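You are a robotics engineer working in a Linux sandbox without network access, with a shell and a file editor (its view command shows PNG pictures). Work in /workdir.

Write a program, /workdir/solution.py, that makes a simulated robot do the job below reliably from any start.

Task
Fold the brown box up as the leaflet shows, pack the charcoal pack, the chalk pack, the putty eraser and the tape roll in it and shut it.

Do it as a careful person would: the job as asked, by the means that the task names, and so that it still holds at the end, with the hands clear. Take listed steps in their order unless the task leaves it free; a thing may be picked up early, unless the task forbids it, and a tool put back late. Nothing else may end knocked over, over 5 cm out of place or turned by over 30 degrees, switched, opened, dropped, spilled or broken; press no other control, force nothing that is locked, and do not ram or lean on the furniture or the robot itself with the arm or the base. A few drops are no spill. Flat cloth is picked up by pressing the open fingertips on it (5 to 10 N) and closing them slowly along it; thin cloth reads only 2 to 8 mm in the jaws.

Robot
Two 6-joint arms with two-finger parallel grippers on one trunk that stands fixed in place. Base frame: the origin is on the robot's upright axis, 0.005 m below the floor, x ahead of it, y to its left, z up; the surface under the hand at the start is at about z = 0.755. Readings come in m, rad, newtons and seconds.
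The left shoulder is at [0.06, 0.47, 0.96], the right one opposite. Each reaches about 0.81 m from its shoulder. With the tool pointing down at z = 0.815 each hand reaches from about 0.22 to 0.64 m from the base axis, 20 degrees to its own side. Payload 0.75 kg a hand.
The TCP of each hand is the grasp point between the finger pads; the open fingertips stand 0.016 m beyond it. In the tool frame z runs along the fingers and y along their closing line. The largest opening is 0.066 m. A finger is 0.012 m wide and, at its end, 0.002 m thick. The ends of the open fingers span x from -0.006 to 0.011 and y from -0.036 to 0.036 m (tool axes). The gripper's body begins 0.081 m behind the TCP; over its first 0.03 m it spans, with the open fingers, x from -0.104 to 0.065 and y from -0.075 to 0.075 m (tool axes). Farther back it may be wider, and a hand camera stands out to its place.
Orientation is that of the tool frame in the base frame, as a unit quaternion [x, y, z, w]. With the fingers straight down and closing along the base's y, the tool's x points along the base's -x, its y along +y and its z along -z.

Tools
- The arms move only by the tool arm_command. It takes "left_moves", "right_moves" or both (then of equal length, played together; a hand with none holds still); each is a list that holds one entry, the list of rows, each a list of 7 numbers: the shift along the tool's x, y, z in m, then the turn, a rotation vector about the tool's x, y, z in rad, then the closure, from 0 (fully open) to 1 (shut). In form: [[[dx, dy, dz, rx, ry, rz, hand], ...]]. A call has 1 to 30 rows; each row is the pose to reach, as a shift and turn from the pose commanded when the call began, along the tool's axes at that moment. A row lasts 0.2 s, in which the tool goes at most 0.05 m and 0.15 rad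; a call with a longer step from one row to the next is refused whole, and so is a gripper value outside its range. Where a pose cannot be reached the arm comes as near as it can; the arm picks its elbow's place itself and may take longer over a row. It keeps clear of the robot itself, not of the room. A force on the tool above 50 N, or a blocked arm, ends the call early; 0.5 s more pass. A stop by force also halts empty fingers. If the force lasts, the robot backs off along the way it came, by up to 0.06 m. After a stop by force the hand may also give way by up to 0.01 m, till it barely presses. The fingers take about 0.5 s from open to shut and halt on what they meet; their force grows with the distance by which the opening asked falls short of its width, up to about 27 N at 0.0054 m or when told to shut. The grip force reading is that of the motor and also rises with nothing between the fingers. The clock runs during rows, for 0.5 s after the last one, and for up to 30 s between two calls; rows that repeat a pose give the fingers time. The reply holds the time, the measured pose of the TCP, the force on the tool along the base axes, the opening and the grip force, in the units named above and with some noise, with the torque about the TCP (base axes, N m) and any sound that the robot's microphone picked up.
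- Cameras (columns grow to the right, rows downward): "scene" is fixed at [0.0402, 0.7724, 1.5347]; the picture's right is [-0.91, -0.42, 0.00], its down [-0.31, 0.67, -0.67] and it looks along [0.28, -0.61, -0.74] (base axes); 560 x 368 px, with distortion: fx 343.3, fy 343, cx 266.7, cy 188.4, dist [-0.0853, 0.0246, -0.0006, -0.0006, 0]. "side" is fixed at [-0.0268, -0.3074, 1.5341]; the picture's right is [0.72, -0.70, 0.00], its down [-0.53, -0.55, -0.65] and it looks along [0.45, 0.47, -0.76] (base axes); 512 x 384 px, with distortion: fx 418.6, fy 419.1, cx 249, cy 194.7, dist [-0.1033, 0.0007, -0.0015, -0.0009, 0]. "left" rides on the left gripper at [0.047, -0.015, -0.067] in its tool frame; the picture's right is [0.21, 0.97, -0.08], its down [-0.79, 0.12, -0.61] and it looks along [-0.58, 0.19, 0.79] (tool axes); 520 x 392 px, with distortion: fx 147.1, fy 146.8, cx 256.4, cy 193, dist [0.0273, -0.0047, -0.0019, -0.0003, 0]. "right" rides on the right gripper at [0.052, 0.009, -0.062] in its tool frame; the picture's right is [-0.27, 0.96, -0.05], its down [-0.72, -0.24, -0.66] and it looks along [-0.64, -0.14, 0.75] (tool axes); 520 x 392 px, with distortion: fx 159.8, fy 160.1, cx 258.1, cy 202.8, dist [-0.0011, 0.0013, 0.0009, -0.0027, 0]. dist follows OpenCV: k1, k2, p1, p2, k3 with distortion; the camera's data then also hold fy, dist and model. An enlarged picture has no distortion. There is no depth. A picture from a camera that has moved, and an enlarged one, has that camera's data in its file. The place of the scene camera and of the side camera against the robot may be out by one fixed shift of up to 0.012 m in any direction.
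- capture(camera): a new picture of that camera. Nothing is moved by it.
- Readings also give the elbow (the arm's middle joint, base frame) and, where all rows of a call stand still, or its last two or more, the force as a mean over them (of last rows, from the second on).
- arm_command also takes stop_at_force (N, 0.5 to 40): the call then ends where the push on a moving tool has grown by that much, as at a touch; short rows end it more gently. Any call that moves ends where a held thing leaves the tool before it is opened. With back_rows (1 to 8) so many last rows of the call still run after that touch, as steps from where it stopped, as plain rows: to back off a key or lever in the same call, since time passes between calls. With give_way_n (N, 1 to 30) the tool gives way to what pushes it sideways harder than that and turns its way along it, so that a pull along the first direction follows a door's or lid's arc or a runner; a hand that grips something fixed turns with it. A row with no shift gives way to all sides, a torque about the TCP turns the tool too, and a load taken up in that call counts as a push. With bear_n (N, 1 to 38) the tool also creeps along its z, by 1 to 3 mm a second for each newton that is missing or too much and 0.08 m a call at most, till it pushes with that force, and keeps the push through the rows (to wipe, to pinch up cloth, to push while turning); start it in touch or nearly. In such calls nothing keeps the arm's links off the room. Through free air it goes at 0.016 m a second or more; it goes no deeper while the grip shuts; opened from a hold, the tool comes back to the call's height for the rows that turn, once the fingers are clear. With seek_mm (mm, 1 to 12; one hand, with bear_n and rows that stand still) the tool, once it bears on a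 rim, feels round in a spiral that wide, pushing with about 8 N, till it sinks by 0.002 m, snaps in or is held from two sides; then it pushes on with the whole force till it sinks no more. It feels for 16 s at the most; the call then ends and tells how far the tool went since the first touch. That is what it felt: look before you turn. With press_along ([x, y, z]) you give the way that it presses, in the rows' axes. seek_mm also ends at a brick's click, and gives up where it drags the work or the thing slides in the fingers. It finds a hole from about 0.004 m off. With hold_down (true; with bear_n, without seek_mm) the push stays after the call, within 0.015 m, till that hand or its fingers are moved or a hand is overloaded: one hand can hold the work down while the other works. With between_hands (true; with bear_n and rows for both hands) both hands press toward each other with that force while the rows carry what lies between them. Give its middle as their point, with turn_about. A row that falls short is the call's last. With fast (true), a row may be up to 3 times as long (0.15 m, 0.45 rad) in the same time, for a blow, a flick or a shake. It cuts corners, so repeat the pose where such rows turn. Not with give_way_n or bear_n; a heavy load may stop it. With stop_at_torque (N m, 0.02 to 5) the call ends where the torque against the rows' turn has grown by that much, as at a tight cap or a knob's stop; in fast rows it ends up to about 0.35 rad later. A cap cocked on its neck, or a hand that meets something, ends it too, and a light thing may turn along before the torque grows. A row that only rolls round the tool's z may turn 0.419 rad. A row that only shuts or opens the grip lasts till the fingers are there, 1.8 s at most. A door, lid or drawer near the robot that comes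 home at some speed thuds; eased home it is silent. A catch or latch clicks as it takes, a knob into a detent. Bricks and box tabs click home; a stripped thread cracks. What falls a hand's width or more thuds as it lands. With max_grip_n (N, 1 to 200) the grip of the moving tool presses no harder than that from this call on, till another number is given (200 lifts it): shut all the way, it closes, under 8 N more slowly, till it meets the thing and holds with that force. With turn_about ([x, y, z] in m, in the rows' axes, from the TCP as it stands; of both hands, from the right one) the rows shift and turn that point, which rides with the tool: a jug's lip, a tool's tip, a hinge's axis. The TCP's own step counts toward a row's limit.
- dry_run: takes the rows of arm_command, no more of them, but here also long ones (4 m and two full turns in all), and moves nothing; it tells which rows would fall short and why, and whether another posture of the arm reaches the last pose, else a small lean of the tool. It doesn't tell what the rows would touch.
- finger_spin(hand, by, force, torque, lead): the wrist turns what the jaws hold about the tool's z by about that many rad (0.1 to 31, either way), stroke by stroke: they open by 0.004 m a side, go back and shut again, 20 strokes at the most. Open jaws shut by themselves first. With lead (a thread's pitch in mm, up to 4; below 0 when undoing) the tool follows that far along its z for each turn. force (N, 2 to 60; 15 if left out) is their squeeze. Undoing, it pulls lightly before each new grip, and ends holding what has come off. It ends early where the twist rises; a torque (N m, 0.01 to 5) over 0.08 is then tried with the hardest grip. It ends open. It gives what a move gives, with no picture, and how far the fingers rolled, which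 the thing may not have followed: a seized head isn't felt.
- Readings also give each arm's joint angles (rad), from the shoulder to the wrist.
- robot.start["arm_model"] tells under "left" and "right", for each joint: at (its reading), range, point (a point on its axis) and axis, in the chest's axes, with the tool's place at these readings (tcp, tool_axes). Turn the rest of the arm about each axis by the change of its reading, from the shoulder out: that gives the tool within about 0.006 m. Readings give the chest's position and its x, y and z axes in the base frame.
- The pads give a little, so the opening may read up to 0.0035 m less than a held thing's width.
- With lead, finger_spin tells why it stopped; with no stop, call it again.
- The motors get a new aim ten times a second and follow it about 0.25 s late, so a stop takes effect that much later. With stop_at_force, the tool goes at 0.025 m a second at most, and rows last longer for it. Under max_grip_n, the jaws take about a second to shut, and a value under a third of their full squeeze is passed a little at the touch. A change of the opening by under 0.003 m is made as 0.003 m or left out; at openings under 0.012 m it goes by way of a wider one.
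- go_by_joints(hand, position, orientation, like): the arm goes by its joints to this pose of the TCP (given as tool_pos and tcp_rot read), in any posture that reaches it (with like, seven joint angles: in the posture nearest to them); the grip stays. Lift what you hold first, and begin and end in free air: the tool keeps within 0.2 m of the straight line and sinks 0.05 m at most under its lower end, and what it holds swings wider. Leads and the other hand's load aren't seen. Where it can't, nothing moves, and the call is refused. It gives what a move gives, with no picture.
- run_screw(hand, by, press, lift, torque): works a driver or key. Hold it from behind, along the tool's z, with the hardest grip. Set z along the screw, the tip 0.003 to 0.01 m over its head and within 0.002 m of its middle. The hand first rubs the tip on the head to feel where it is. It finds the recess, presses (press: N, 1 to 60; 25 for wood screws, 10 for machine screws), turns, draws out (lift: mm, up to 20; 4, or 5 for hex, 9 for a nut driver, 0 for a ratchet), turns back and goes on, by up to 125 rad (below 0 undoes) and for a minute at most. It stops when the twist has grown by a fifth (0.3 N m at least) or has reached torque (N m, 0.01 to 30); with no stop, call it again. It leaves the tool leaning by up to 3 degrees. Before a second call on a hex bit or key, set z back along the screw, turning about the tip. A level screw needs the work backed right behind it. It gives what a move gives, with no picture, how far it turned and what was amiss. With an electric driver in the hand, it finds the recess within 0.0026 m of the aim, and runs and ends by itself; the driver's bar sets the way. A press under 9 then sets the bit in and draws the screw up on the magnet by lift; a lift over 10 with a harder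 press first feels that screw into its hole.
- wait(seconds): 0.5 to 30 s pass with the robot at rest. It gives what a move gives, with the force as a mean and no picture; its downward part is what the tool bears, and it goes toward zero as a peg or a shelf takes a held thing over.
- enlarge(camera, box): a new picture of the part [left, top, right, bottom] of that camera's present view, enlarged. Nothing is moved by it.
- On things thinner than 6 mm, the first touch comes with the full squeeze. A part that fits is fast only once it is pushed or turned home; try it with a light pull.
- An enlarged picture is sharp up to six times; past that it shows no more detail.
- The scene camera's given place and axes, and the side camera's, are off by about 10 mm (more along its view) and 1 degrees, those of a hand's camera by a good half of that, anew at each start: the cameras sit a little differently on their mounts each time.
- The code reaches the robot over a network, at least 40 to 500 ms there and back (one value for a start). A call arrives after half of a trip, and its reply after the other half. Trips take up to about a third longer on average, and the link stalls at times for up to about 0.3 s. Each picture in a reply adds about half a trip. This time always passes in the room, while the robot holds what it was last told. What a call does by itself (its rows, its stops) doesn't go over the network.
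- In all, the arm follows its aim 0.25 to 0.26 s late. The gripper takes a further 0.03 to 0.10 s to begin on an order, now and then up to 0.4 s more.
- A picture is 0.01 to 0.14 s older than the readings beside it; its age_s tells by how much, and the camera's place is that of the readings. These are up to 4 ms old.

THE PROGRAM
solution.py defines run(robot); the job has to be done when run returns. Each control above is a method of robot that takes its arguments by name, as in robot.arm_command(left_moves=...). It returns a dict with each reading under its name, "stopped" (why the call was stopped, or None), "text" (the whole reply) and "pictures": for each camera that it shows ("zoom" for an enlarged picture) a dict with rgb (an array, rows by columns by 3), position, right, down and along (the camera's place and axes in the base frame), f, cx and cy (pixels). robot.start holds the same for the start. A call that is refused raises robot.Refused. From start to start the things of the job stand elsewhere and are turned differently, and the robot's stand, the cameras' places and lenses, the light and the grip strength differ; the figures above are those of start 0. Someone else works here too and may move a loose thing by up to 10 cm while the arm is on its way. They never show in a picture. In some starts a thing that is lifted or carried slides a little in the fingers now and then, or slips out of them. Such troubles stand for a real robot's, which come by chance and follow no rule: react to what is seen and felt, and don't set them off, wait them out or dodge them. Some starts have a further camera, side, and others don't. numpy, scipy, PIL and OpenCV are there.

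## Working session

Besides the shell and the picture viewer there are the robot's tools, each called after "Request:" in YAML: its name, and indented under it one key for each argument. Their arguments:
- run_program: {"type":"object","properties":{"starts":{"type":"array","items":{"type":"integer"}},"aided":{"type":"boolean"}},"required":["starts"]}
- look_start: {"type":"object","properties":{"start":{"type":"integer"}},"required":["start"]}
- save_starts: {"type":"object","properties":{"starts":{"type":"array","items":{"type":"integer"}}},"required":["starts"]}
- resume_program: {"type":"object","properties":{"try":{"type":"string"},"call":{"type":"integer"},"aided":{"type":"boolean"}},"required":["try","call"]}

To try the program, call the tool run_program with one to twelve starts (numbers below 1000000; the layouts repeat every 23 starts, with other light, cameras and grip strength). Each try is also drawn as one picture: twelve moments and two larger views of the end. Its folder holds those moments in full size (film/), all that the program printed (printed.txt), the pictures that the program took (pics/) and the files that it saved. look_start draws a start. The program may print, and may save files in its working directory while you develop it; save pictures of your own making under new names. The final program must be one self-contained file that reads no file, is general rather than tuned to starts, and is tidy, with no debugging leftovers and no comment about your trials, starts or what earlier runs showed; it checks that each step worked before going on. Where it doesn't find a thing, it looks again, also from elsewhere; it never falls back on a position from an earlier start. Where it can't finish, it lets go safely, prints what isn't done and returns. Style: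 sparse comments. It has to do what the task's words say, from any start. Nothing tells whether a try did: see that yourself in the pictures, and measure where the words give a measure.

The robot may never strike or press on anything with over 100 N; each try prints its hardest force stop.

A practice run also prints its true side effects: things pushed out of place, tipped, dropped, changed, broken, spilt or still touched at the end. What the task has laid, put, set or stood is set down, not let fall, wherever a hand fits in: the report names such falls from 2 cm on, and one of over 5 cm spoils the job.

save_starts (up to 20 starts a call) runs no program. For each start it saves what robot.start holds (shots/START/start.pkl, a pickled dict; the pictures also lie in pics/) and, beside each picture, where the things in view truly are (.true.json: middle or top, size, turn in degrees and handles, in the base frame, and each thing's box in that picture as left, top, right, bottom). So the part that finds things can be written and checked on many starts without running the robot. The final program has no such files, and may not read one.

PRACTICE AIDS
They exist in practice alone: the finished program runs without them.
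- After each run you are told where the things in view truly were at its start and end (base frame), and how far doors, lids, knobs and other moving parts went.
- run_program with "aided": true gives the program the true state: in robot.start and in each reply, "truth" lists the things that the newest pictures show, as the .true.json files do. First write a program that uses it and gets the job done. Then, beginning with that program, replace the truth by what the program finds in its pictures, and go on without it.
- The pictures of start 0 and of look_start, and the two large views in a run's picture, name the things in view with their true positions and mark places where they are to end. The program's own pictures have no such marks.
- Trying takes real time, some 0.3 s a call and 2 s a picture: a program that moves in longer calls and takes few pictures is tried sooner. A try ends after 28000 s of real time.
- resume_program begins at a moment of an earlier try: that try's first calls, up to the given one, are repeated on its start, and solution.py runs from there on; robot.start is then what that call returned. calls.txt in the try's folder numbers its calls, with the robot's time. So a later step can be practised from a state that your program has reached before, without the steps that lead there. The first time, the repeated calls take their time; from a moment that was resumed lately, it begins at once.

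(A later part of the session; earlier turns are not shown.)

```bash
cd /workdir && cat src/see.py src/things.py src/plan.py
```

```text
def pick(edges, which):
    return Edges(*(a[which] for a in edges))


def shifted(T, x):
    return pose(rot(x[3:]) @ T[:3, :3], T[:3, 3] + x[:3])


class View(Camera):
    def __init__(self, picture, mount, arm=None, blockers=()):
        super().__init__(picture)
        self.given, self.mount, self.arm, self.blockers = self.T, mount, arm, blockers
        self.q = arm.q.copy() if arm else None
        self.slack = np.zeros(6)
        self.place()

    def place(self):
        self.T = (self.arm.correction(self.q) if self.arm else pose()) @ self.given @ small(self.mount) @ small(self.slack)
        return self.T

    def sees(self, points):
        eye = self.T[:3, 3]
        ways, free = units(points - eye), self.inside(self.project(points))
        for *centre, radius in self.blockers:
            offset = centre - eye
            if offset @ self.T[:3, 2] > radius:
                free &= ways @ offset < math.sqrt(offset @ offset - radius ** 2)
        return free

    def responses(self, edges, reach):
        """Strength of a card edge at each pixel step along the normals, and whether the colours there suit one."""
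        spots = edges.px[:, None] + np.arange(-reach - 5, reach + 6)[None, :, None] * edges.normal[:, None]
        log = sample(self.log, spots)
        red, blue, warmth = log[..., 0], np.exp(log[..., 2]), log[..., 0] - log[..., 2]
        rise = (blue[:, 6:-4] - blue[:, 4:-6]) / np.maximum(blue[:, 7:-3], blue[:, 3:-7])
        cools = np.maximum(warmth[:, :-10], warmth[:, 3:-7]) - warmth[:, 7:-3] > 0.1
        lit = red > math.log(85)
        backed = edges.backed[:, None]
        strength = np.where(backed, np.abs(red[:, 6:-4] - red[:, 4:-6]), rise)
        return strength, lit[:, :-10] & self.inside(spots[:, 5:-5], 4) & (strength > 0.06) & np.where(backed, lit[:, 10:], cools)

    def match(self, edges, reach):
        if len(edges.px) == 0:
            return edges
        g, ok = self.responses(edges, reach)
        ok[:, [0, -1]] = False
        ok[:, 1:-1] &= (g[:, 1:-1] >= g[:, :-2]) & (g[:, 1:-1] > g[:, 2:])
        score = ok * np.minimum(g, 0.15) * np.exp(-0.5 * (np.arange(-reach, reach + 1) / reach) ** 2)
        i = np.flatnonzero(ok.any(1))
        j = score[i].argmax(1)
        a, b, c = g[i, j - 1], g[i, j], g[i, j + 1]
        shift = j - reach + 0.5 * (a - c) / np.minimum(a - 2 * b + c, -1e-6)
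        return pick(edges, i)._replace(px=edges.px[i] + shift[:, None] * edges.normal[i])


def search(view, box, span, turn, step):
    """Tries shifts and turns of the box for the strongest card-to-table contrast along its outline."""
    _, _, P, across, _, backed = box.rims(view.T[:3, 3], slice(None, None, 6))
    centre = box.T[:3, 3]
    P, across = P[~backed] - centre, across[~backed] * max(0.7 * step, 3 * MM)
    xs, ys = (np.arange(-round(s / step), round(s / step) + 1) * step for s in span)
    shifts = np.stack(np.meshgrid(xs, ys, [0.0]), -1).reshape(-1, 1, 3)
    warmth, best = view.log[..., 0] - view.log[..., 2], (-1.0, box)
    for yaw in np.arange(-round(turn / step / 4), round(turn / step / 4) + 1) * step * 4:
        px = view.project(np.vstack([P - across, P + across]) @ rot(EZ * yaw).T + centre + shifts)
        inner, outer = np.split(np.where(view.inside(px), sample(warmth, px), np.nan), 2, 1)
        score = np.nan_to_num(np.clip((inner - outer) / 0.15, -1, 1)).mean(1)
        if score.max() > best[0]:
            best = score.max(), Box(shifted(box.T, np.r_[shifts[score.argmax(), 0], 0, 0, yaw]), box.angles)
    return best


def adjust(views, matches, shape, unknowns, reach, rounds=3):
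    """Gauss-Newton on matched edge points. unknowns: (array, spread) pairs on which shape() and the views' places depend."""
    sigma = np.concatenate([s for _, s in unknowns])
    starts = np.cumsum([0] + [len(s) for _, s in unknowns])

    def twists(place, arrays):
        base, out = np.linalg.inv(place()), np.zeros(place().shape[:-2] + (6, len(sigma)))
        for (x, _), first in zip(unknowns, starts):
            for k in range(len(x) if any(x is a for a in arrays) else 0):
                x[k] += 1e-6
                D = place() @ base / 1e-6
                x[k] -= 1e-6
                out[..., first + k] = np.concatenate([D[..., :3, 3], D[..., [2, 0, 1], [1, 2, 0]]], -1)
        place()
        return out

    owned = [[v.slack, v.mount] + ([v.arm.offsets] if v.arm else []) for v in views]
    shaping = [x for x, _ in unknowns if not any(x is a for own in owned for a in own)]
    for _ in range(rounds):
        H = np.diag(sigma ** -2.0)
        b = np.concatenate([x for x, _ in unknowns]) / sigma ** 2
        frames, moves = shape().frames(), twists(lambda: shape().frames(), shaping)
        for view, own, m in zip(views, owned, matches):
            if len(m.px) < 8:
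                continue
            P = placed(frames[m.part], m.local)
            px = view.project(P)
            r = np.sum((px - m.px) * m.normal, 1)
            g = np.stack([np.sum((view.project(P + 1e-6 * e) - px) * m.normal, 1) for e in np.eye(3)], 1) / 1e-6
            J = np.einsum('ni,nik->nk', np.c_[g, np.cross(P, g)], (moves - twists(view.place, own))[m.part])
            w = np.where(m.backed, 0.25, 1) / (1 + (4 * r / reach) ** 2) / max(4, min(reach, 10) ** 2 / 2)
            H += J.T @ (J * w[:, None])
            b += J.T @ (w * r)
        for (x, _), step in zip(unknowns, np.split(np.linalg.solve(H, b), starts[1:-1])):
            x -= step
        for view in views:
            view.place()


def outline(view, box):
    edges = box.contour(view)
    return pick(edges, ~edges.backed)


def lone_match(view, box):
    """Finds the flat blank's outline in one picture whose place is only roughly known."""
    _, seen = search(view, box, (0.08, 0.08), 10 * DEG, 8 * MM)
    move = np.zeros(6)

    def shape():
        return Box(shifted(seen.T, move))

    for reach in (14, 9, 6, 4):
        match = view.match(outline(view, shape()), reach)
        adjust([view], [match], shape, [(move, np.array([.015, .015, .015, .05, .05, .05]))], reach)
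    match = view.match(outline(view, shape()), 2)
    return pick(match, slice(None if len(match.px) > 60 else 0))


def calibrate(views, box):
    """Fits joint offsets, camera mounts and the blank's pose to all pictures of the flat blank."""
    move = np.zeros(6)

    def shape():
        return Box(shifted(box.T, move))

    unknowns = [(move, np.array([.04, .04, .012, 1e-6, 1e-6, .1]))]
    for v in views:
        if v.arm:
            unknowns += [(v.slack, np.repeat([0.6 * MM, 0.004], 3)), (v.mount, np.repeat([4 * MM, 0.007], 3)),
                         (v.arm.offsets, np.array([.01, .01, .012, .03, .03, .04]))]
        else:
            unknowns += [(v.mount, np.array([.008, .008, .014, .014, .014, .014]))]
    unknowns = list({id(x): (x, s) for x, s in unknowns}.values())
    matches = [lone_match(v, box) for v in views]
    for reach in (200, 30, 8):
        adjust(views, matches, shape, unknowns, reach)
    for reach in (6, 4, 3):
        adjust(views, [v.match(outline(v, shape()), reach) for v in views], shape, unknowns, reach)
    return shape()


def carried_by(name):
    def above(n):
        return n is not None and (n == name or above(PANELS[n][0]))
    return np.array([above(n) for n in NAMES])


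CARRIED = {name: carried_by(name) for name in NAMES}


def support(views, box, chosen):
    """How well the pictures bear out the chosen edge points: about +1 for each that is found, less for the others."""
    total = 0.0
    for view in views:
        edges = box.contour(view, chosen)
        if len(edges.px):
            g, ok = view.responses(edges, 1)
            total += np.sum(((np.minimum(g, 0.2) * ok).max(1) / 0.2 - 0.15) * np.where(edges.backed, 0.5, 1))
    return total


def scan(views, box, name, spread):
    chosen = np.flatnonzero(CARRIED[name][EDGE_PANEL])
    chosen = chosen[::1 + len(chosen) // 120]
    steps = np.arange(-3 * spread, 3 * spread + 1, 0.8 if name in ('back', 'lid') else 2.5)
    options = [(box.bent({name: box.angles[name] + d}), (d / spread) ** 2) for d in steps if -8 < box.angles[name] + d < 175]
    return max(options, key=lambda o: support(views, o[0], chosen) - o[1])[0]


def refine(views, box, creases, reaches, drift=(8 * MM, 0.05), trusted=slice(None)):
    """Fits the box's place on the table and the named creases (name: spread in degrees) to the pictures."""
    move, bend = np.zeros(3), np.zeros(len(creases))

    def shape():
        return Box(shifted(box.T, np.r_[move[:2], 0, 0, 0, move[2]]), box.angles | {k: box.angles[k] + d / DEG for k, d in zip(creases, bend)})

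    unknowns = [(move, np.array(drift)[[0, 0, 1]]), (bend, np.array(list(creases.values())) * DEG)]
    unknowns += [(v.slack, np.repeat([0.6 * MM, 0.004] if v.arm else [0.4 * MM, 0.0005], 3)) for v in views]
    for reach in reaches:
        edges = [shape().contour(v, trusted) for v in views]
        adjust(views, [v.match(pick(e, ~e.backed | (reach < 5)), reach) for v, e in zip(views, edges)], shape, unknowns, reach)
    return shape()


def agreement(views, box, chosen=slice(None)):
    """The share of the outline in sight that the pictures show where the box is thought to be."""
    found = expected = 0
    for view in views:
        edges = box.contour(view, chosen)
        edges = pick(edges, ~edges.backed & view.sees(placed(box.frames()[edges.part], edges.local)))
        found, expected = found + len(view.match(edges, 2).px), expected + len(edges.px)
    return found / max(expected, 30)


def track(views, box, creases):
    trusted = ~np.any([CARRIED[k] for k in creases] + [np.zeros(len(NAMES))], 0)[EDGE_PANEL]
    guesses = [box] + [search(v, box, (0.024, 0.024), 8 * DEG, 6 * MM)[1] for v in views[:1]]
    found = max((refine(views, g, {}, (12, 7, 4), trusted=trusted) for g in guesses), key=lambda b: agreement(views, b, trusted))
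    if agreement(views, found, trusted) < 0.5:
        guesses = [search(v, box, (0.12, 0.12), 40 * DEG, 10 * MM)[1] for v in views]
        found = max([found] + [refine(views, g, {}, (12, 7, 4), trusted=trusted) for g in guesses], key=lambda b: agreement(views, b, trusted))
    for name, spread in creases.items():
        found = scan(views, found, name, spread)
    return refine(views, found, creases, (6, 4, 3), (3 * MM, 0.02))


class Thing:
    def __init__(self, T, size):
        self.T, self.size = T, np.array(size, float)


def grid(low, high, step, z):
    return np.stack(np.meshgrid(np.arange(low[0], high[0], step), np.arange(low[1], high[1], step), [z]), -1)[:, :, 0]


def colours(view, points):
    """Log colours at the points, relative to the table's white, and which of the points are in sight."""
    log, seen = sample(view.log, view.project(points)), view.sees(points)
    if seen.sum() < 50:
        return log, seen & False
    low, high = np.percentile(log[seen].min(1), (80, 97))
    white = np.median(log[seen & (log.min(2) >= low) & (log.min(2) <= high)], 0)
    return log - white, seen


def vote(views, points, measure):
    total, weight = np.zeros((2,) + points.shape[:2])
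    for view in views:
        log, seen = colours(view, points)
        total += seen * measure(*np.moveaxis(log, 2, 0))
        weight += seen
    return (total / np.maximum(weight, 1)).astype(np.float32)


def find_board(views, box):
    centre = box.T[:3, 3]
    points = grid((0.15, centre[1] - 0.56), (0.76, centre[1] - 0.1), 3 * MM, centre[2] + 6 * MM)
    green = vote(views, points, lambda r, g, b: (g - r > 0.13) & (g - b > 0) & (g < -0.3)) > 0.45
    green = ndimage.binary_opening(green, iterations=2)
    labels, count = ndimage.label(ndimage.binary_dilation(green, iterations=10))
    if count == 0:
        return None
    green &= labels == 1 + np.argmax(ndimage.sum(green, labels, range(1, count + 1)))
    middle, size, angle = cv2.minAreaRect(points[green][:, :2].astype(np.float32))
    return Thing(pose(rot(EZ * angle * DEG), [*middle, centre[2] + 2.5 * MM]), np.r_[np.add(size, 3 * MM), 8 * MM])


def find_table_edge(views, box):
    """The table's near edge as x = a + b * y."""
    centre, step = box.T[:3, 3], 4 * MM
    best = (0.0, (centre[0] - 0.12, 0.0))
    for slope in np.arange(-0.3, 0.301, 0.02):
        points = grid((0.14, centre[1] - 0.3), (centre[0] - 0.09, centre[1] + 0.36), step, centre[2] - HALF_CARD)[::3]
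        points[..., 0] += slope * (points[..., 1] - centre[1])
        blue = vote(views, points, lambda r, g, b: np.maximum(b - 2 * np.abs(r - b), -0.9))
        rise = np.clip(blue[:, 3:] - blue[:, :-3], -0.1, 0.3).mean(0)
        score = rise * (1 + 0.03 * np.arange(len(rise)))
        if score.max() > best[0]:
            best = score.max(), (0.14 + (score.argmax() + 1.5) * step - slope * centre[1], slope)
    return best[1]


def hand_spheres():
    """x, y, z, radius in the tool frame, and how far each moves along y with the finger gap."""
    spheres = []
    for depth, r in ((1, 1), (8, 2.5), (17, 4), (28, 6), (42, 8), (58, 11), (76, 15)):
        for x in (-2.3 - min(0.384 * depth, 26) + r, 7.3 + min(0.23 * depth, 16) - r):
            spheres += [(x, f * (0.123 * depth + r), 16 - depth, r, f * 500) for f in (-1, 1)]
    spheres += [(x, y, -96, 16, 0) for x in (-16, 16) for y in (-60, -36, -12, 12, 36, 60)]
    spheres += [(-52, 0, -108, 20, 0), (-90, 0, -112, 31, 0), (52, 0, -73, 17, 0)] + [(0, 0, z, 38, 0) for z in (-135, -168, -200)]
    return np.array(spheres) * MM


SPHERES = hand_spheres()
FINGER_ENDS, FINGERS = 12, 28
TRUNK_FRONT, TRUNK_TOP = 0.19, 0.86


def solid_distance(frames, low, high, points):
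    local = (points - frames[:, None, :3, 3]) @ frames[:, :3, :3]
    return np.linalg.norm(np.maximum(np.maximum(low[:, None] - local, local - high[:, None]), 0), axis=2).min(0)


def raised(T, height):
    return pose(None, EZ * height * MM) @ T


def backed(T, distance):
    return T @ pose(None, -EZ * distance * MM)


class Mover:
    """Moves the arms clear of the table, the trunk, the box, the things and each other."""

    def __init__(self, robot):
        self.rig = Rig(robot)
        self.left, self.right = self.rig.left, self.rig.right
        self.box = self.board = None
        self.things = {}
        self.far_limit = 0.63

    def other(self, arm):
        return self.right if arm is self.left else self.left

    @property
    def table(self):
        return self.box.T[2, 3] - HALF_CARD

    @staticmethod
    def shape(arm, q, gap):
        T, _, joints = arm.kin.chain(q)
        hand = apply(T, SPHERES[:, :3] + np.outer(SPHERES[:, 4] * gap, EY))
        forearm = joints[3] + np.outer(np.linspace(0.1, 1, 8), joints[2] - joints[3])
        return np.vstack([hand, forearm]), np.r_[SPHERES[:, 3], np.full(8, 0.046)]

    def clearance_test(self, arm, touching=False, box=None, beside=None):
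        """Gives the least distance of a posture from all obstacles. When touching, the fingers may meet box and table."""
        other = self.other(arm)
        there, radii = map(np.concatenate, zip(*[self.shape(other, q, FULL_GAP) for q in beside or [other.aim]]))
        frames = (box or self.box).frames()
        solids = [*self.things.values(), self.board or Thing(pose(), np.zeros(3))]
        things, sizes = np.array([t.T for t in solids]), np.array([t.size for t in solids]) / 2
        ends, fingers = (FINGER_ENDS, FINGERS) if touching else (0, 0)

        def clearance(q, gap):
            P, r = self.shape(arm, q, gap)
            height = P[:, 2] - self.table
            return min((height - r)[ends:].min() + 0.01 * touching,
                       (np.hypot(np.maximum(P[:, 0] - TRUNK_FRONT, 0), np.maximum(P[:, 2] - TRUNK_TOP, 0)) - r).min(),
                       (self.far_limit + 0.25 * height - P[:, 0] - r).min(),
                       (np.linalg.norm(P[:, None] - there, axis=2) - r[:, None] - radii).min() - 0.012,
                       (solid_distance(frames, PANEL_LOW, PANEL_HIGH, P[fingers:]) - r[fingers:]).min(),
                       (solid_distance(things, -sizes, sizes, P[ends:]) - r[ends:]).min())
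        return clearance

    def ease(self, arm, poses, gap, clearance):
        """1 if the arm gets through these poses with room to spare, below 0 if it does not."""
        score, last = 1.0, None
        for T in poses:
            margin = arm.kin.margin(T)
            if margin < 0.08:
                return -1.0
            q = arm.kin.inverse(T)
            if last is not None and np.abs(q - last).max() > 1.6:
                return -1.0
            score, last = min(score, (margin - 0.08) / 0.25, clearance(q, gap) / 0.012), q
        return score

    def ranked(self, arm, options, poses_of, gap=FULL_GAP, box=None, beside=None, touching=True):
        """options: (cost, option). Yields those whose poses the arm gets through, cheap and easy ones first."""
        clearance = self.clearance_test(arm, touching, box, beside)
        found = []
        for cost, option in sorted(options, key=lambda o: o[0]):
            while found and found[-1][0] >= 1 - cost:
                yield found.pop()[1]
            score = self.ease(arm, poses_of(option), gap, clearance)
            if score > 0:
                found = sorted(found + [(score - cost, option)], key=lambda o: o[0])
        yield from (option for _, option in reversed(found))

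    def choose(self, arm, *args, **keys):
        for option in self.ranked(arm, *args, **keys):
            return option
        raise OutOfReach(f'no posture of the {arm.name} arm suits this step')

    def home(self, arm):
        return hand_pose(arm.kin.shoulder + [0.2, 0.17 * arm.kin.sense, 0.13], EY)

    def travel(self, arm, T, gap=None):
        gap = arm.gap if gap is None else gap
        clearance, wide = self.clearance_test(arm), max(gap, arm.gap)
        q0, q1 = arm.aim, arm.solve(T)
        needed = min(0.02, clearance(q0, wide) - 0.002, clearance(q1, wide) - 0.002)

        def free(route):
            for a, b in zip([q0] + route, route):
                n = 2 + int(np.linalg.norm((b - a) * [1, 1, 1, 0.5, 0.5, 0.3]) / 0.03)
                if any(clearance(a + (b - a) * i / n, wide) < needed for i in range(1, n + 1)):
                    return False
            return True

        home = self.home(arm)
        detours = [[]]
        for level in (0.08, 0.13, 0.2, 0.3, 0.35):
            ups = [raised(X, max(0, self.table + level - X[2, 3]) / MM) for X in (arm.goal, T)]
            detours += [ups[:1], ups[1:], ups]
        detours += [[home]] + [[d[0], home, d[1]] for d in detours if len(d) == 2]
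        for detour in detours:
            if all(arm.kin.margin(X) > 0.03 for X in detour):
                route = [arm.kin.inverse(X) for X in detour] + [q1]
                if free(route):
                    return self.rig.swing(arm, route, gap)
        raise OutOfReach(f'the {arm.name} arm finds no free way')

    def park(self, arm):
        self.travel(arm, self.home(arm), FULL_GAP)

    def approach(self, arm, T, gap, distance=55, short=8):
        self.travel(arm, raised(T, distance), gap)
        self.rig.move(arm, [raised(T, short)])
        self.rig.settle(arm, axes=(1, 1, 0.5))
        self.rig.move(arm, [T], step=3 * MM)

    def rise(self, arm, height=60):
        self.rig.move(arm, [raised(arm.goal, height)])

    @staticmethod
    def toward_shoulder(arm, point):
        return unit((arm.kin.shoulder - point) * [1, 1, 0])

    def leaning(self, arm, tip, turn=0.0, least=0.0, way=None):
        """Fingertips at tip, the wrist leaning toward the shoulder as little as the reach allows; turn rolls the hand."""
        way = self.toward_shoulder(arm, tip) if way is None else way
        for lean in np.arange(least, 76, 1.5):
            R = hand_pose(tip, np.cross(way, EZ), way * lean * DEG)[:3, :3] @ rot(EZ * turn * DEG)
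            T = pose(R, tip - R @ TIP)
            if np.linalg.norm(T[:3, 3] - R[:, 2] * arm.kin.HAND - arm.kin.shoulder) < 0.586:
                break
        return T
```

```bash
cd /workdir && cat src/job.py
```

```text
WORK_PLACE = np.array([0.45, 0.18, 0.753])
FRONT_STATION = (0.405, 0.235)
HAND_CAMERA = np.array([50, 0, -65]) * MM


class Stance:
    """Hand poses across a crease: x into the parent panel, z up from it (mm), roll toward the parent (degrees)."""

    def __init__(self, name, along, flip, tilt):
        self.name, self.along, self.flip, self.tilt = name, along, flip, tilt

    def at(self, box, x, z, roll, gap, finger=1):
        R = rot(EY * roll * DEG) @ rot(EX * self.tilt * DEG) @ np.c_[self.flip * EY, self.flip * EX, -EZ]
        tip = TIP + (EY * finger * self.flip * gap / 2 - EX * 4.8 * np.sign(self.tilt * self.flip)) * MM
        return box.crease(self.name, self.along) @ pose(R, np.array([x, 0, z]) * MM - R @ tip)

    def gripping(self, box, radius, angle, lag=3):
        return self.at(box, -radius * math.cos(angle * DEG), radius * math.sin(angle * DEG), angle + lag - 90, 0)


def stances(name, places):
    return [(abs(along) / 300 + abs(tilt) / 60, Stance(name, along, flip, tilt))
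            for along in places for flip in (1, -1) for tilt in (0, 10, -10, 20, -20, 30, -30)]


def endwise(box, name, along, end, radius, angle, flip):
    """Hand pose that holds a panel by one end, the fingers lying along the crease."""
    R = rot(EY * angle * DEG)
    y, z = flip * R[:, 2], -end * EY
    tool = np.c_[np.cross(y, z), y, z]
    return box.crease(name, along) @ pose(tool, -R[:, 0] * radius * MM - tool @ TIP)


class Watcher(Mover):
    """Keeps track of the box and the things."""

    def __init__(self, robot):
        super().__init__(robot)
        self.fixed = {n: View(p, np.zeros(6)) for n, p in robot.start['pictures'].items() if n in ('scene', 'side')}
        self.edge = None

    def at(self, u, v, w=0):
        return apply(self.box.T, np.array([u, v, w]) * MM)

    def way(self, u, v, w=0):
        return self.box.T[:3, :3] @ [u, v, w]

    def blockers(self):
        return np.vstack([self.left.blockers(), self.right.blockers()])

    def snapshot(self, arm):
        return View(self.rig.robot.capture(camera=arm.name)['pictures'][arm.name], arm.mount, arm, self.blockers())

    def overviews(self, centre, radius):
        views = []
        for name, cam in self.fixed.items():
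            size = np.array(cam.rgb.shape[1::-1])
            middle = np.clip(cam.project(centre), 20, size - 20)
            half = radius / np.linalg.norm(centre - cam.T[:3, 3]) * cam.focal * [1, 0.8]
            window = np.r_[np.maximum(middle - half, 0), np.minimum(middle + half, size)].astype(int).tolist()
            views.append(View(self.rig.robot.enlarge(camera=name, box=window)['pictures']['zoom'], cam.mount, None, self.blockers()))
        return views

    def view_from(self, arm, target, bearing, distance=0.22, slant=25):
        """Takes a hand picture of the target from about this bearing (degrees)."""
        def station(option):
            turn, slant, distance = option
            way = rot(EZ * (bearing + turn) * DEG) @ EX
            T = hand_pose(target, np.cross(way, EZ), way * (slant - 10) * DEG)
            eye = target + distance * (math.sin(slant * DEG) * way + math.cos(slant * DEG) * EZ)
            return [pose(T[:3, :3], eye - T[:3, :3] @ HAND_CAMERA)]

        options = [(abs(turn) / 100 + abs(more) / 60 + 6 * far, (turn, slant + more, distance + far))
                   for turn in range(-180, 180, 20) for more in (0, -15, 15, 30) for far in (0, 0.05, 0.1, 0.18)]
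        self.travel(arm, station(self.choose(arm, options, station, touching=False))[0], FULL_GAP)
        return self.snapshot(arm)

    def wake(self):
        for arm in (self.left, self.right):
            self.rig.anchor(arm, pose(np.diag([-1., 1, -1]), arm.read[:3, 3] + 0.01 * EZ))

    def find_blank(self):
        guess = self.box = Box(pose(None, WORK_PLACE))
        self.park(self.right)
        for bearing, shift in ((180, 0), (120, 0.12), (200, -0.12)):
            views = [self.view_from(self.left, WORK_PLACE + (0.06 + shift) * EY, bearing, 0.42, 15)] + self.overviews(WORK_PLACE, 0.55)
            scores, boxes = zip(*[search(v, guess, (0.17, 0.28), 60 * DEG, 14 * MM) for v in views])
            if max(scores) > 0.55:
                self.box = boxes[0 if scores[0] > 0.55 else np.argmax(scores)]
                return views
        raise Trouble('the flat box is not to be seen')

    def survey(self):
        views = self.find_blank()
        for arm, stations in ((self.left, ((0, 150, 100, 25), (-90, 120, 170, 40), (80, 130, -130, 10), (90, -110, 140, 35), (-90, -110, 60, 15),
                                           (-100, 100, -100, 30), (0, -130, 100, -15), (0, 280, -150, 30))),
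                              (self.right, ((-40, -140, -100, 45), (-90, -110, -170, 35), (0, -290, -60, 20), (40, -290, -150, 25), (-60, -290, 150, 10)))):
            views += [self.view_from(arm, self.at(u, v), bearing, 0.22, slant) for u, v, bearing, slant in stations]
            self.park(arm)
        views += [self.snapshot(self.right)] + self.overviews(self.at(0, 0), 0.4)
        self.box = calibrate(views, self.box)
        self.edge = find_table_edge(views, self.box)
        self.board = find_board(views, self.box)
        return views

    def look(self, creases, target=None):
        """Measures the box's place and these creases (name: expected angle, and by how much it may differ)."""
        self.box = self.box.bent({k: angle for k, (angle, _) in creases.items()})
        if target is None:
            target = np.mean([self.box.point(k, *PANELS[k][3].mean(0) / MM) for k in creases or ['base']], 0)
        views = [self.view_from(self.left, target, bearing) for bearing in (215, 125)]
        views += self.overviews(self.at(0, 50, 30), 0.28)
        self.box = track(views, self.box, {k: spread for k, (_, spread) in creases.items()})
        return views

    def station(self, wish):
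        """The place nearest to the wished one where the box stands on the table, clear of the board."""
        P = apply(inv(self.box.T), placed(self.box.frames()[EDGE_PANEL], EDGE_POINT))[::4]
        corners = np.array([(-91.5, -96.5, 0), (-91.5, 96.5, 0)]) * MM
        options = [(x, y, yaw) for x in np.arange(-0.01, 0.12, 0.005) for y in np.arange(0, 0.25, 0.005) for yaw in range(-15, 16, 5)]
        for x, y, yaw in sorted(options, key=lambda o: math.hypot(1.5 * o[0], o[1], 0.002 * o[2])):
            T = pose(rot(EZ * yaw * DEG), [wish[0] + x, wish[1] + y, self.box.T[2, 3]])
            near = apply(T, corners)
            if (near[:, 0] - self.edge[0] - self.edge[1] * near[:, 1]).min() > 4 * MM and self.board_distance(apply(T, P)) > 22 * MM:
                return T
        return self.box.T

    def board_distance(self, points):
        return solid_distance(self.board.T[None], -self.board.size[None] / 2, self.board.size[None] / 2, points).min() if self.board else 1.0


class Job(Watcher):
    def __init__(self, robot):
        super().__init__(robot)
        self.keeps = 0.58

    def dwell(self, seconds):
        self.rig.take(self.rig.robot.wait(seconds=seconds))

    def carry(self, wish):
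        """Slides the box, held in the left hand, to a better place."""
        start, goal, grip = self.box.T, self.station(wish), inv(self.box.T) @ self.left.goal
        P = apply(inv(start), placed(self.box.frames()[EDGE_PANEL], EDGE_POINT))[::4]
        needed, path = min(self.board_distance(apply(start, P)), 15 * MM), []
        for s in np.linspace(0, 1, 7)[1:]:
            T = blend(start, goal, s)
            while self.board_distance(apply(T, P)) < needed:
                T[1, 3] += 3 * MM
            path.append(T @ grip)
        self.rig.move(self.left, path, step=8 * MM)
        self.box = Box(goal, self.box.angles)

    def lever(self, name, edge, places=(0, 35, -35, 70, -70)):
        """Raises a panel off the table: one fingertip pins the crease, the other clamps the cut edge, and the hand rolls."""
        arm, rig, press = self.left, self.rig, -14 * EZ
        x, _, z = apply(inv(self.box.crease(name)), edge) / MM
        gap = 5.5 - x + min(z / 6, 3)
        start = -2.5
        options = [(cost + (55 - roll) / 40, (s, roll)) for cost, s in stances(name, places) for roll in (55, 45, 35)]
        s, roll = self.choose(arm, options, lambda o: [o[0].at(self.box, 3, z, t, gap) for z, t in ((60, 0), (2, 0), (2, o[1] / 2), (12, o[1]))])
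        self.approach(arm, s.at(self.box, 3, 1.5, start, gap), gap * MM)
        rig.move(arm, [arm.goal], push=press, rest=1)
        rig.move(arm, [s.at(self.box, 3, 1.5, start, gap - 2.5)], (gap - 19) * MM, push=press, rest=3, max_grip_n=9)
        held = arm.opening / MM
        caught = held > gap - 15
        if caught:
            rig.move(arm, [s.at(self.box, 3, 1.5, roll, held - 3)], (held - 14) * MM, step=5 * MM, push=press, rest=12)
            rig.move(arm, [s.at(self.box, 3, 1.5, roll - 12, held - 3)], step=5 * MM, push=press)
        rig.move(arm, [s.at(self.box, 3, 3, roll - 15 if caught else 0, gap + 4)], (gap + 4) * MM, rest=1)
        rig.move(arm, [s.at(self.box, 3, z, 0, gap + 4) for z in (6, 75)])
        return roll + 6 if caught else 0

    def fork(self, name):
        arm, rig = self.left, self.rig
        angle = self.box.angles[name]
        options = [(cost + abs(lean - 15) / 30, (s, lean)) for cost, s in stances(name, (0, 35, -35, 70, -70))
                   for lean in (5, 10, 15, 20) if angle + lean > 58]
        s, lean = self.choose(arm, options, lambda o: [o[0].at(self.box, 2, z, -o[1], 42) for z in (70, 12)]
                              + [o[0].gripping(self.box, 16, a) for a in (100, 134)], 30 * MM)
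        self.approach(arm, s.at(self.box, 2, 14, -lean, 42), 42 * MM)
        x = 1.5 - 11 * math.tan((lean + 2) * DEG)
        gaps = np.array([30, 24, 18, 14, 10, 6, 3, 0])
        rig.move(arm, [s.at(self.box, x, 11, -lean, max(g, 3)) for g in gaps], gaps * MM, step=2 * MM, rest=2, max_grip_n=22)
        return s

    def raise_side(self, side):
        name, arm, rig = ('side', side), self.left, self.rig
        for _ in range(6):
            if self.box.angles[name] >= 41:
                break
            gain = self.lever(name, self.box.point(name, side * 136.5, 0))
            self.look({name: (max(0.5 * (self.box.angles[name] + gain), self.box.angles[name]), 12)})
        s = self.fork(name)
        rig.move(arm, [s.gripping(self.box, 11.5, 85)], step=5 * MM)
        self.box = self.box.bent({name: 85})
        if side < 0:
            self.carry(FRONT_STATION)
        rig.move(arm, [s.gripping(self.box, 11.5, a, 5) for a in (100, 115, 125, 135)], step=5 * MM)
        self.dwell(10)
        rig.move(arm, [s.gripping(self.box, 11.5, a, 0) for a in (120, 100, 86)], step=5 * MM)
        rig.move(arm, [arm.goal], 36 * MM, rest=2)
        self.rise(arm, 70)
        self.look({name: (135 * self.keeps, 15)})

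    def steady(self, arm, spots, options, poses_of, gap, force=10):
        """Picks one of the options for the arm, and has the other hand hold the blank down at one of the spots, out of its way."""
        helper = self.other(arm)
        holds = [(least / 200 + abs(turn) / 900 + abs(swing) / 300,
                  self.leaning(helper, p, turn, least, rot(EZ * swing * DEG) @ self.toward_shoulder(helper, p)))
                 for p in spots for least in (0, 15, 30, 45) for turn in (0, 70, -70, 140, -140) for swing in (0, 40, -40)]
        for option in self.ranked(arm, options, poses_of, gap):
            for T in self.ranked(helper, holds, lambda T: [T, raised(T, 50)], 0, beside=[arm.solve(X) for X in poses_of(option)]):
                self.approach(helper, T, 0)
                self.rig.move(helper, [T], push=-force * EZ, rest=1)
                return option
        raise OutOfReach('the hands are in each other\'s way')

    def turn_ear(self, name, spots):
        arm, rig, side = self.left, self.rig, name[1]
        end = side * (1 if name[0] == 'back ear' else -1)
        first, most = self.box.angles[name], min(86 / self.keeps, 155)

        def held(angle, flip, lean, lift=0):
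            T = endwise(self.box, name, side * (8 + lift), end, 35, angle, flip)
            tip = apply(T, TIP)
            return hand_pose(tip, T[:3, 1], self.toward_shoulder(arm, tip) * lean * DEG)

        sweep = np.linspace(first, most, 16)
        self.park(arm)
        grip = self.steady(arm, spots, [(lean / 20, (flip, lean)) for flip in (1, -1) for lean in (0, 5, 10)],
                           lambda g: [held(first, *g, 50)] + [held(a, *g) for a in sweep[::3]], 20 * MM)
        self.approach(arm, held(first, *grip), 24 * MM, 45, 18)
        rig.move(arm, [arm.goal], 0, rest=4, max_grip_n=15)
        rig.move(arm, [held(a, *grip) for a in sweep])
        self.dwell(10)
        rest = most * self.keeps
        rig.move(arm, [held(a, *grip) for a in np.linspace(most, rest + 3, 7)])
        rig.move(arm, [arm.goal], 22 * MM, rest=2)
        self.rise(arm, 55)
        self.rise(self.right, 50)
        self.park(self.right)
        self.look({name: (rest, 20)})

    def curl_front(self):
        """The right hand pushes the front wall up and over by the inner wall, and pins it there."""
        arm, rig = self.right, self.rig
        arc = [(-108, 4), (-88, 4), (-82, 17), (-62, 40), (-46, 54), (-28, 63), (-8, 66), (10, 66), (23, 63)]
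        if self.box.angles['front'] > 25:
            local = inv(self.box.crease('front'))
            arc = [apply(local, self.box.bent({'front': a}).point('inner', 0, -175, w))[::2] / MM
                   for a, w in ((self.box.angles['front'], -18), (max(self.box.angles['front'], 55), -3), (75, -2))]

        def path(option):
            s, rolls = option
            poses = [s.at(self.box, x, z, np.interp(x, (-88, 0), rolls), 0) for x, z in arc]
            return [raised(poses[0], 50)] + poses + [s.at(self.box, 40, 52, rolls[1], 0)]

        options = [(abs(tilt) / 100 + abs(along + 76) / 200 + abs(a + 45) / 100 + abs(b + 45) / 100, (Stance('front', along, flip, tilt), (a, b)))
                   for along in (-76, -50) for flip in (1, -1) for tilt in (0, 12, -12, 24, -24)
                   for a, b in ((-45, -45), (-35, -45), (-35, -58), (-30, -70))]
        self.park(self.left)
        poses = path(self.steady(arm, [self.at(u, v, 1.5) for u in (-30, 30) for v in (20, 60)], options, path, 0, 14))
        self.approach(arm, poses[1], 0)
        rig.move(arm, poses[2:-1], step=5 * MM, push=self.way(0, 1.5, -1.5), rest=1)
        self.rise(self.left, 80)
        self.look({'front': (80, 8), 'top': (50, 15), 'inner': (max(22, self.box.angles['inner']), 15)})
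        for _ in range(3):
            front, top, inner = (self.box.angles[k] for k in ('front', 'top', 'inner'))
            if front > 86.5 and front + top + inner > 168:
                return
            tip = apply(arm.tool, TIP)
            spot = apply(inv(self.box.frames()[NAMES.index('inner')]), tip) / MM
            more = max(179 - 90 - top - inner, 0)
            stages = [self.box.bent({'front': f, 'inner': inner + s * more}) for f, s in (((front + 88) / 2, 0), (88, 0), (89, 0.5), (90, 1))]
            rig.move(arm, [pose(None, b.point('inner', *spot) - tip) @ arm.goal for b in stages], step=3 * MM, push=-3.5 * EZ, rest=1)
            self.look({k: (stages[-1].angles[k], spread) for k, spread in (('front', 4), ('top', 6), ('inner', 10))})
        raise Trouble('the front wall does not come up')

    def lock_front(self):
        arm, rig = self.left, self.rig
        pinned = self.right.goal

        def astride(s, angle, roll=13, radius=30, sink=0):
            """The inner fingertip on the inner wall as it hangs at this angle below level, the outer finger on the front wall's edge."""
            a, r = angle * DEG, roll * DEG
            x = 5 + radius * math.cos(a) + 1.5 * math.sin(a)
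            z = 49 - sink - radius * math.sin(a) + 1.5 * math.cos(a)
            dx, dz = x + 2 + max(0, 45 - angle) / 4, 46 - z
            gap = dx * math.cos(r) + dz * math.sin(r) - 0.123 * max(0, dz * math.cos(r) - dx * math.sin(r))
            return s.at(self.box, x, z, roll, gap), gap * MM

        def follow(angles, squeeze=0, **options):
            poses, gaps = zip(*[astride(s, a) for a in angles])
            rig.move(arm, poses, np.array(gaps) - squeeze * MM, step=3 * MM, **options)

        s = self.choose(arm, stances('front', (0, 20, 40, 60)), lambda s: [raised(astride(s, 0)[0], 40), astride(s, 90)[0]], 40 * MM)
        T, gap = astride(s, 0)
        self.approach(arm, raised(T, 3), gap, 40)
        follow(range(5, 41, 5), push=-4 * EZ, max_grip_n=18)
        rig.move(self.right, [raised(backed(pinned, 20), 10)])
        follow(range(45, 91, 5), 1.5, push=-2 * EZ)
        follow([90], 8, push=-2 * EZ, rest=3)
        rig.heard = ''
        for force in (6, 10, 15):
            rig.move(arm, [astride(s, 90, 3)[0]], 2 * MM, step=2 * MM, push=-4 * EZ, rest=3, max_grip_n=force)
            if arm.opening < 10.3 * MM:
                break
        u = apply(inv(self.box.T) @ pinned, TIP)[0] / MM
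        T = pose(None, self.at(u, -85, 49) - apply(pinned, TIP)) @ pinned
        rig.move(self.right, [raised(T, 12)])
        rig.settle(self.right)
        for force in range(12, 61, 6):
            rig.move(self.right, [T], step=3 * MM, push=-force * EZ, rest=2)
            if 'click' in rig.heard or np.linalg.norm(self.right.force) > 40:
                break
        rig.move(self.right, [T], push=-10 * EZ)
        self.rise(self.right, 40)
        self.park(self.right)
        rig.move(arm, [s.at(self.box, 40, 20, 0, 60)], 60 * MM, step=3 * MM, rest=2)
        self.rise(arm, 70)
        if 'click' not in rig.heard:
            self.look({'front': (55, 12), 'top': (40, 15), 'inner': (70, 12)})
            raise Trouble('the tabs of the front wall did not click')
        self.look({'front': (89.5, 1), 'top': (88, 2), 'inner': (91, 2)})
```

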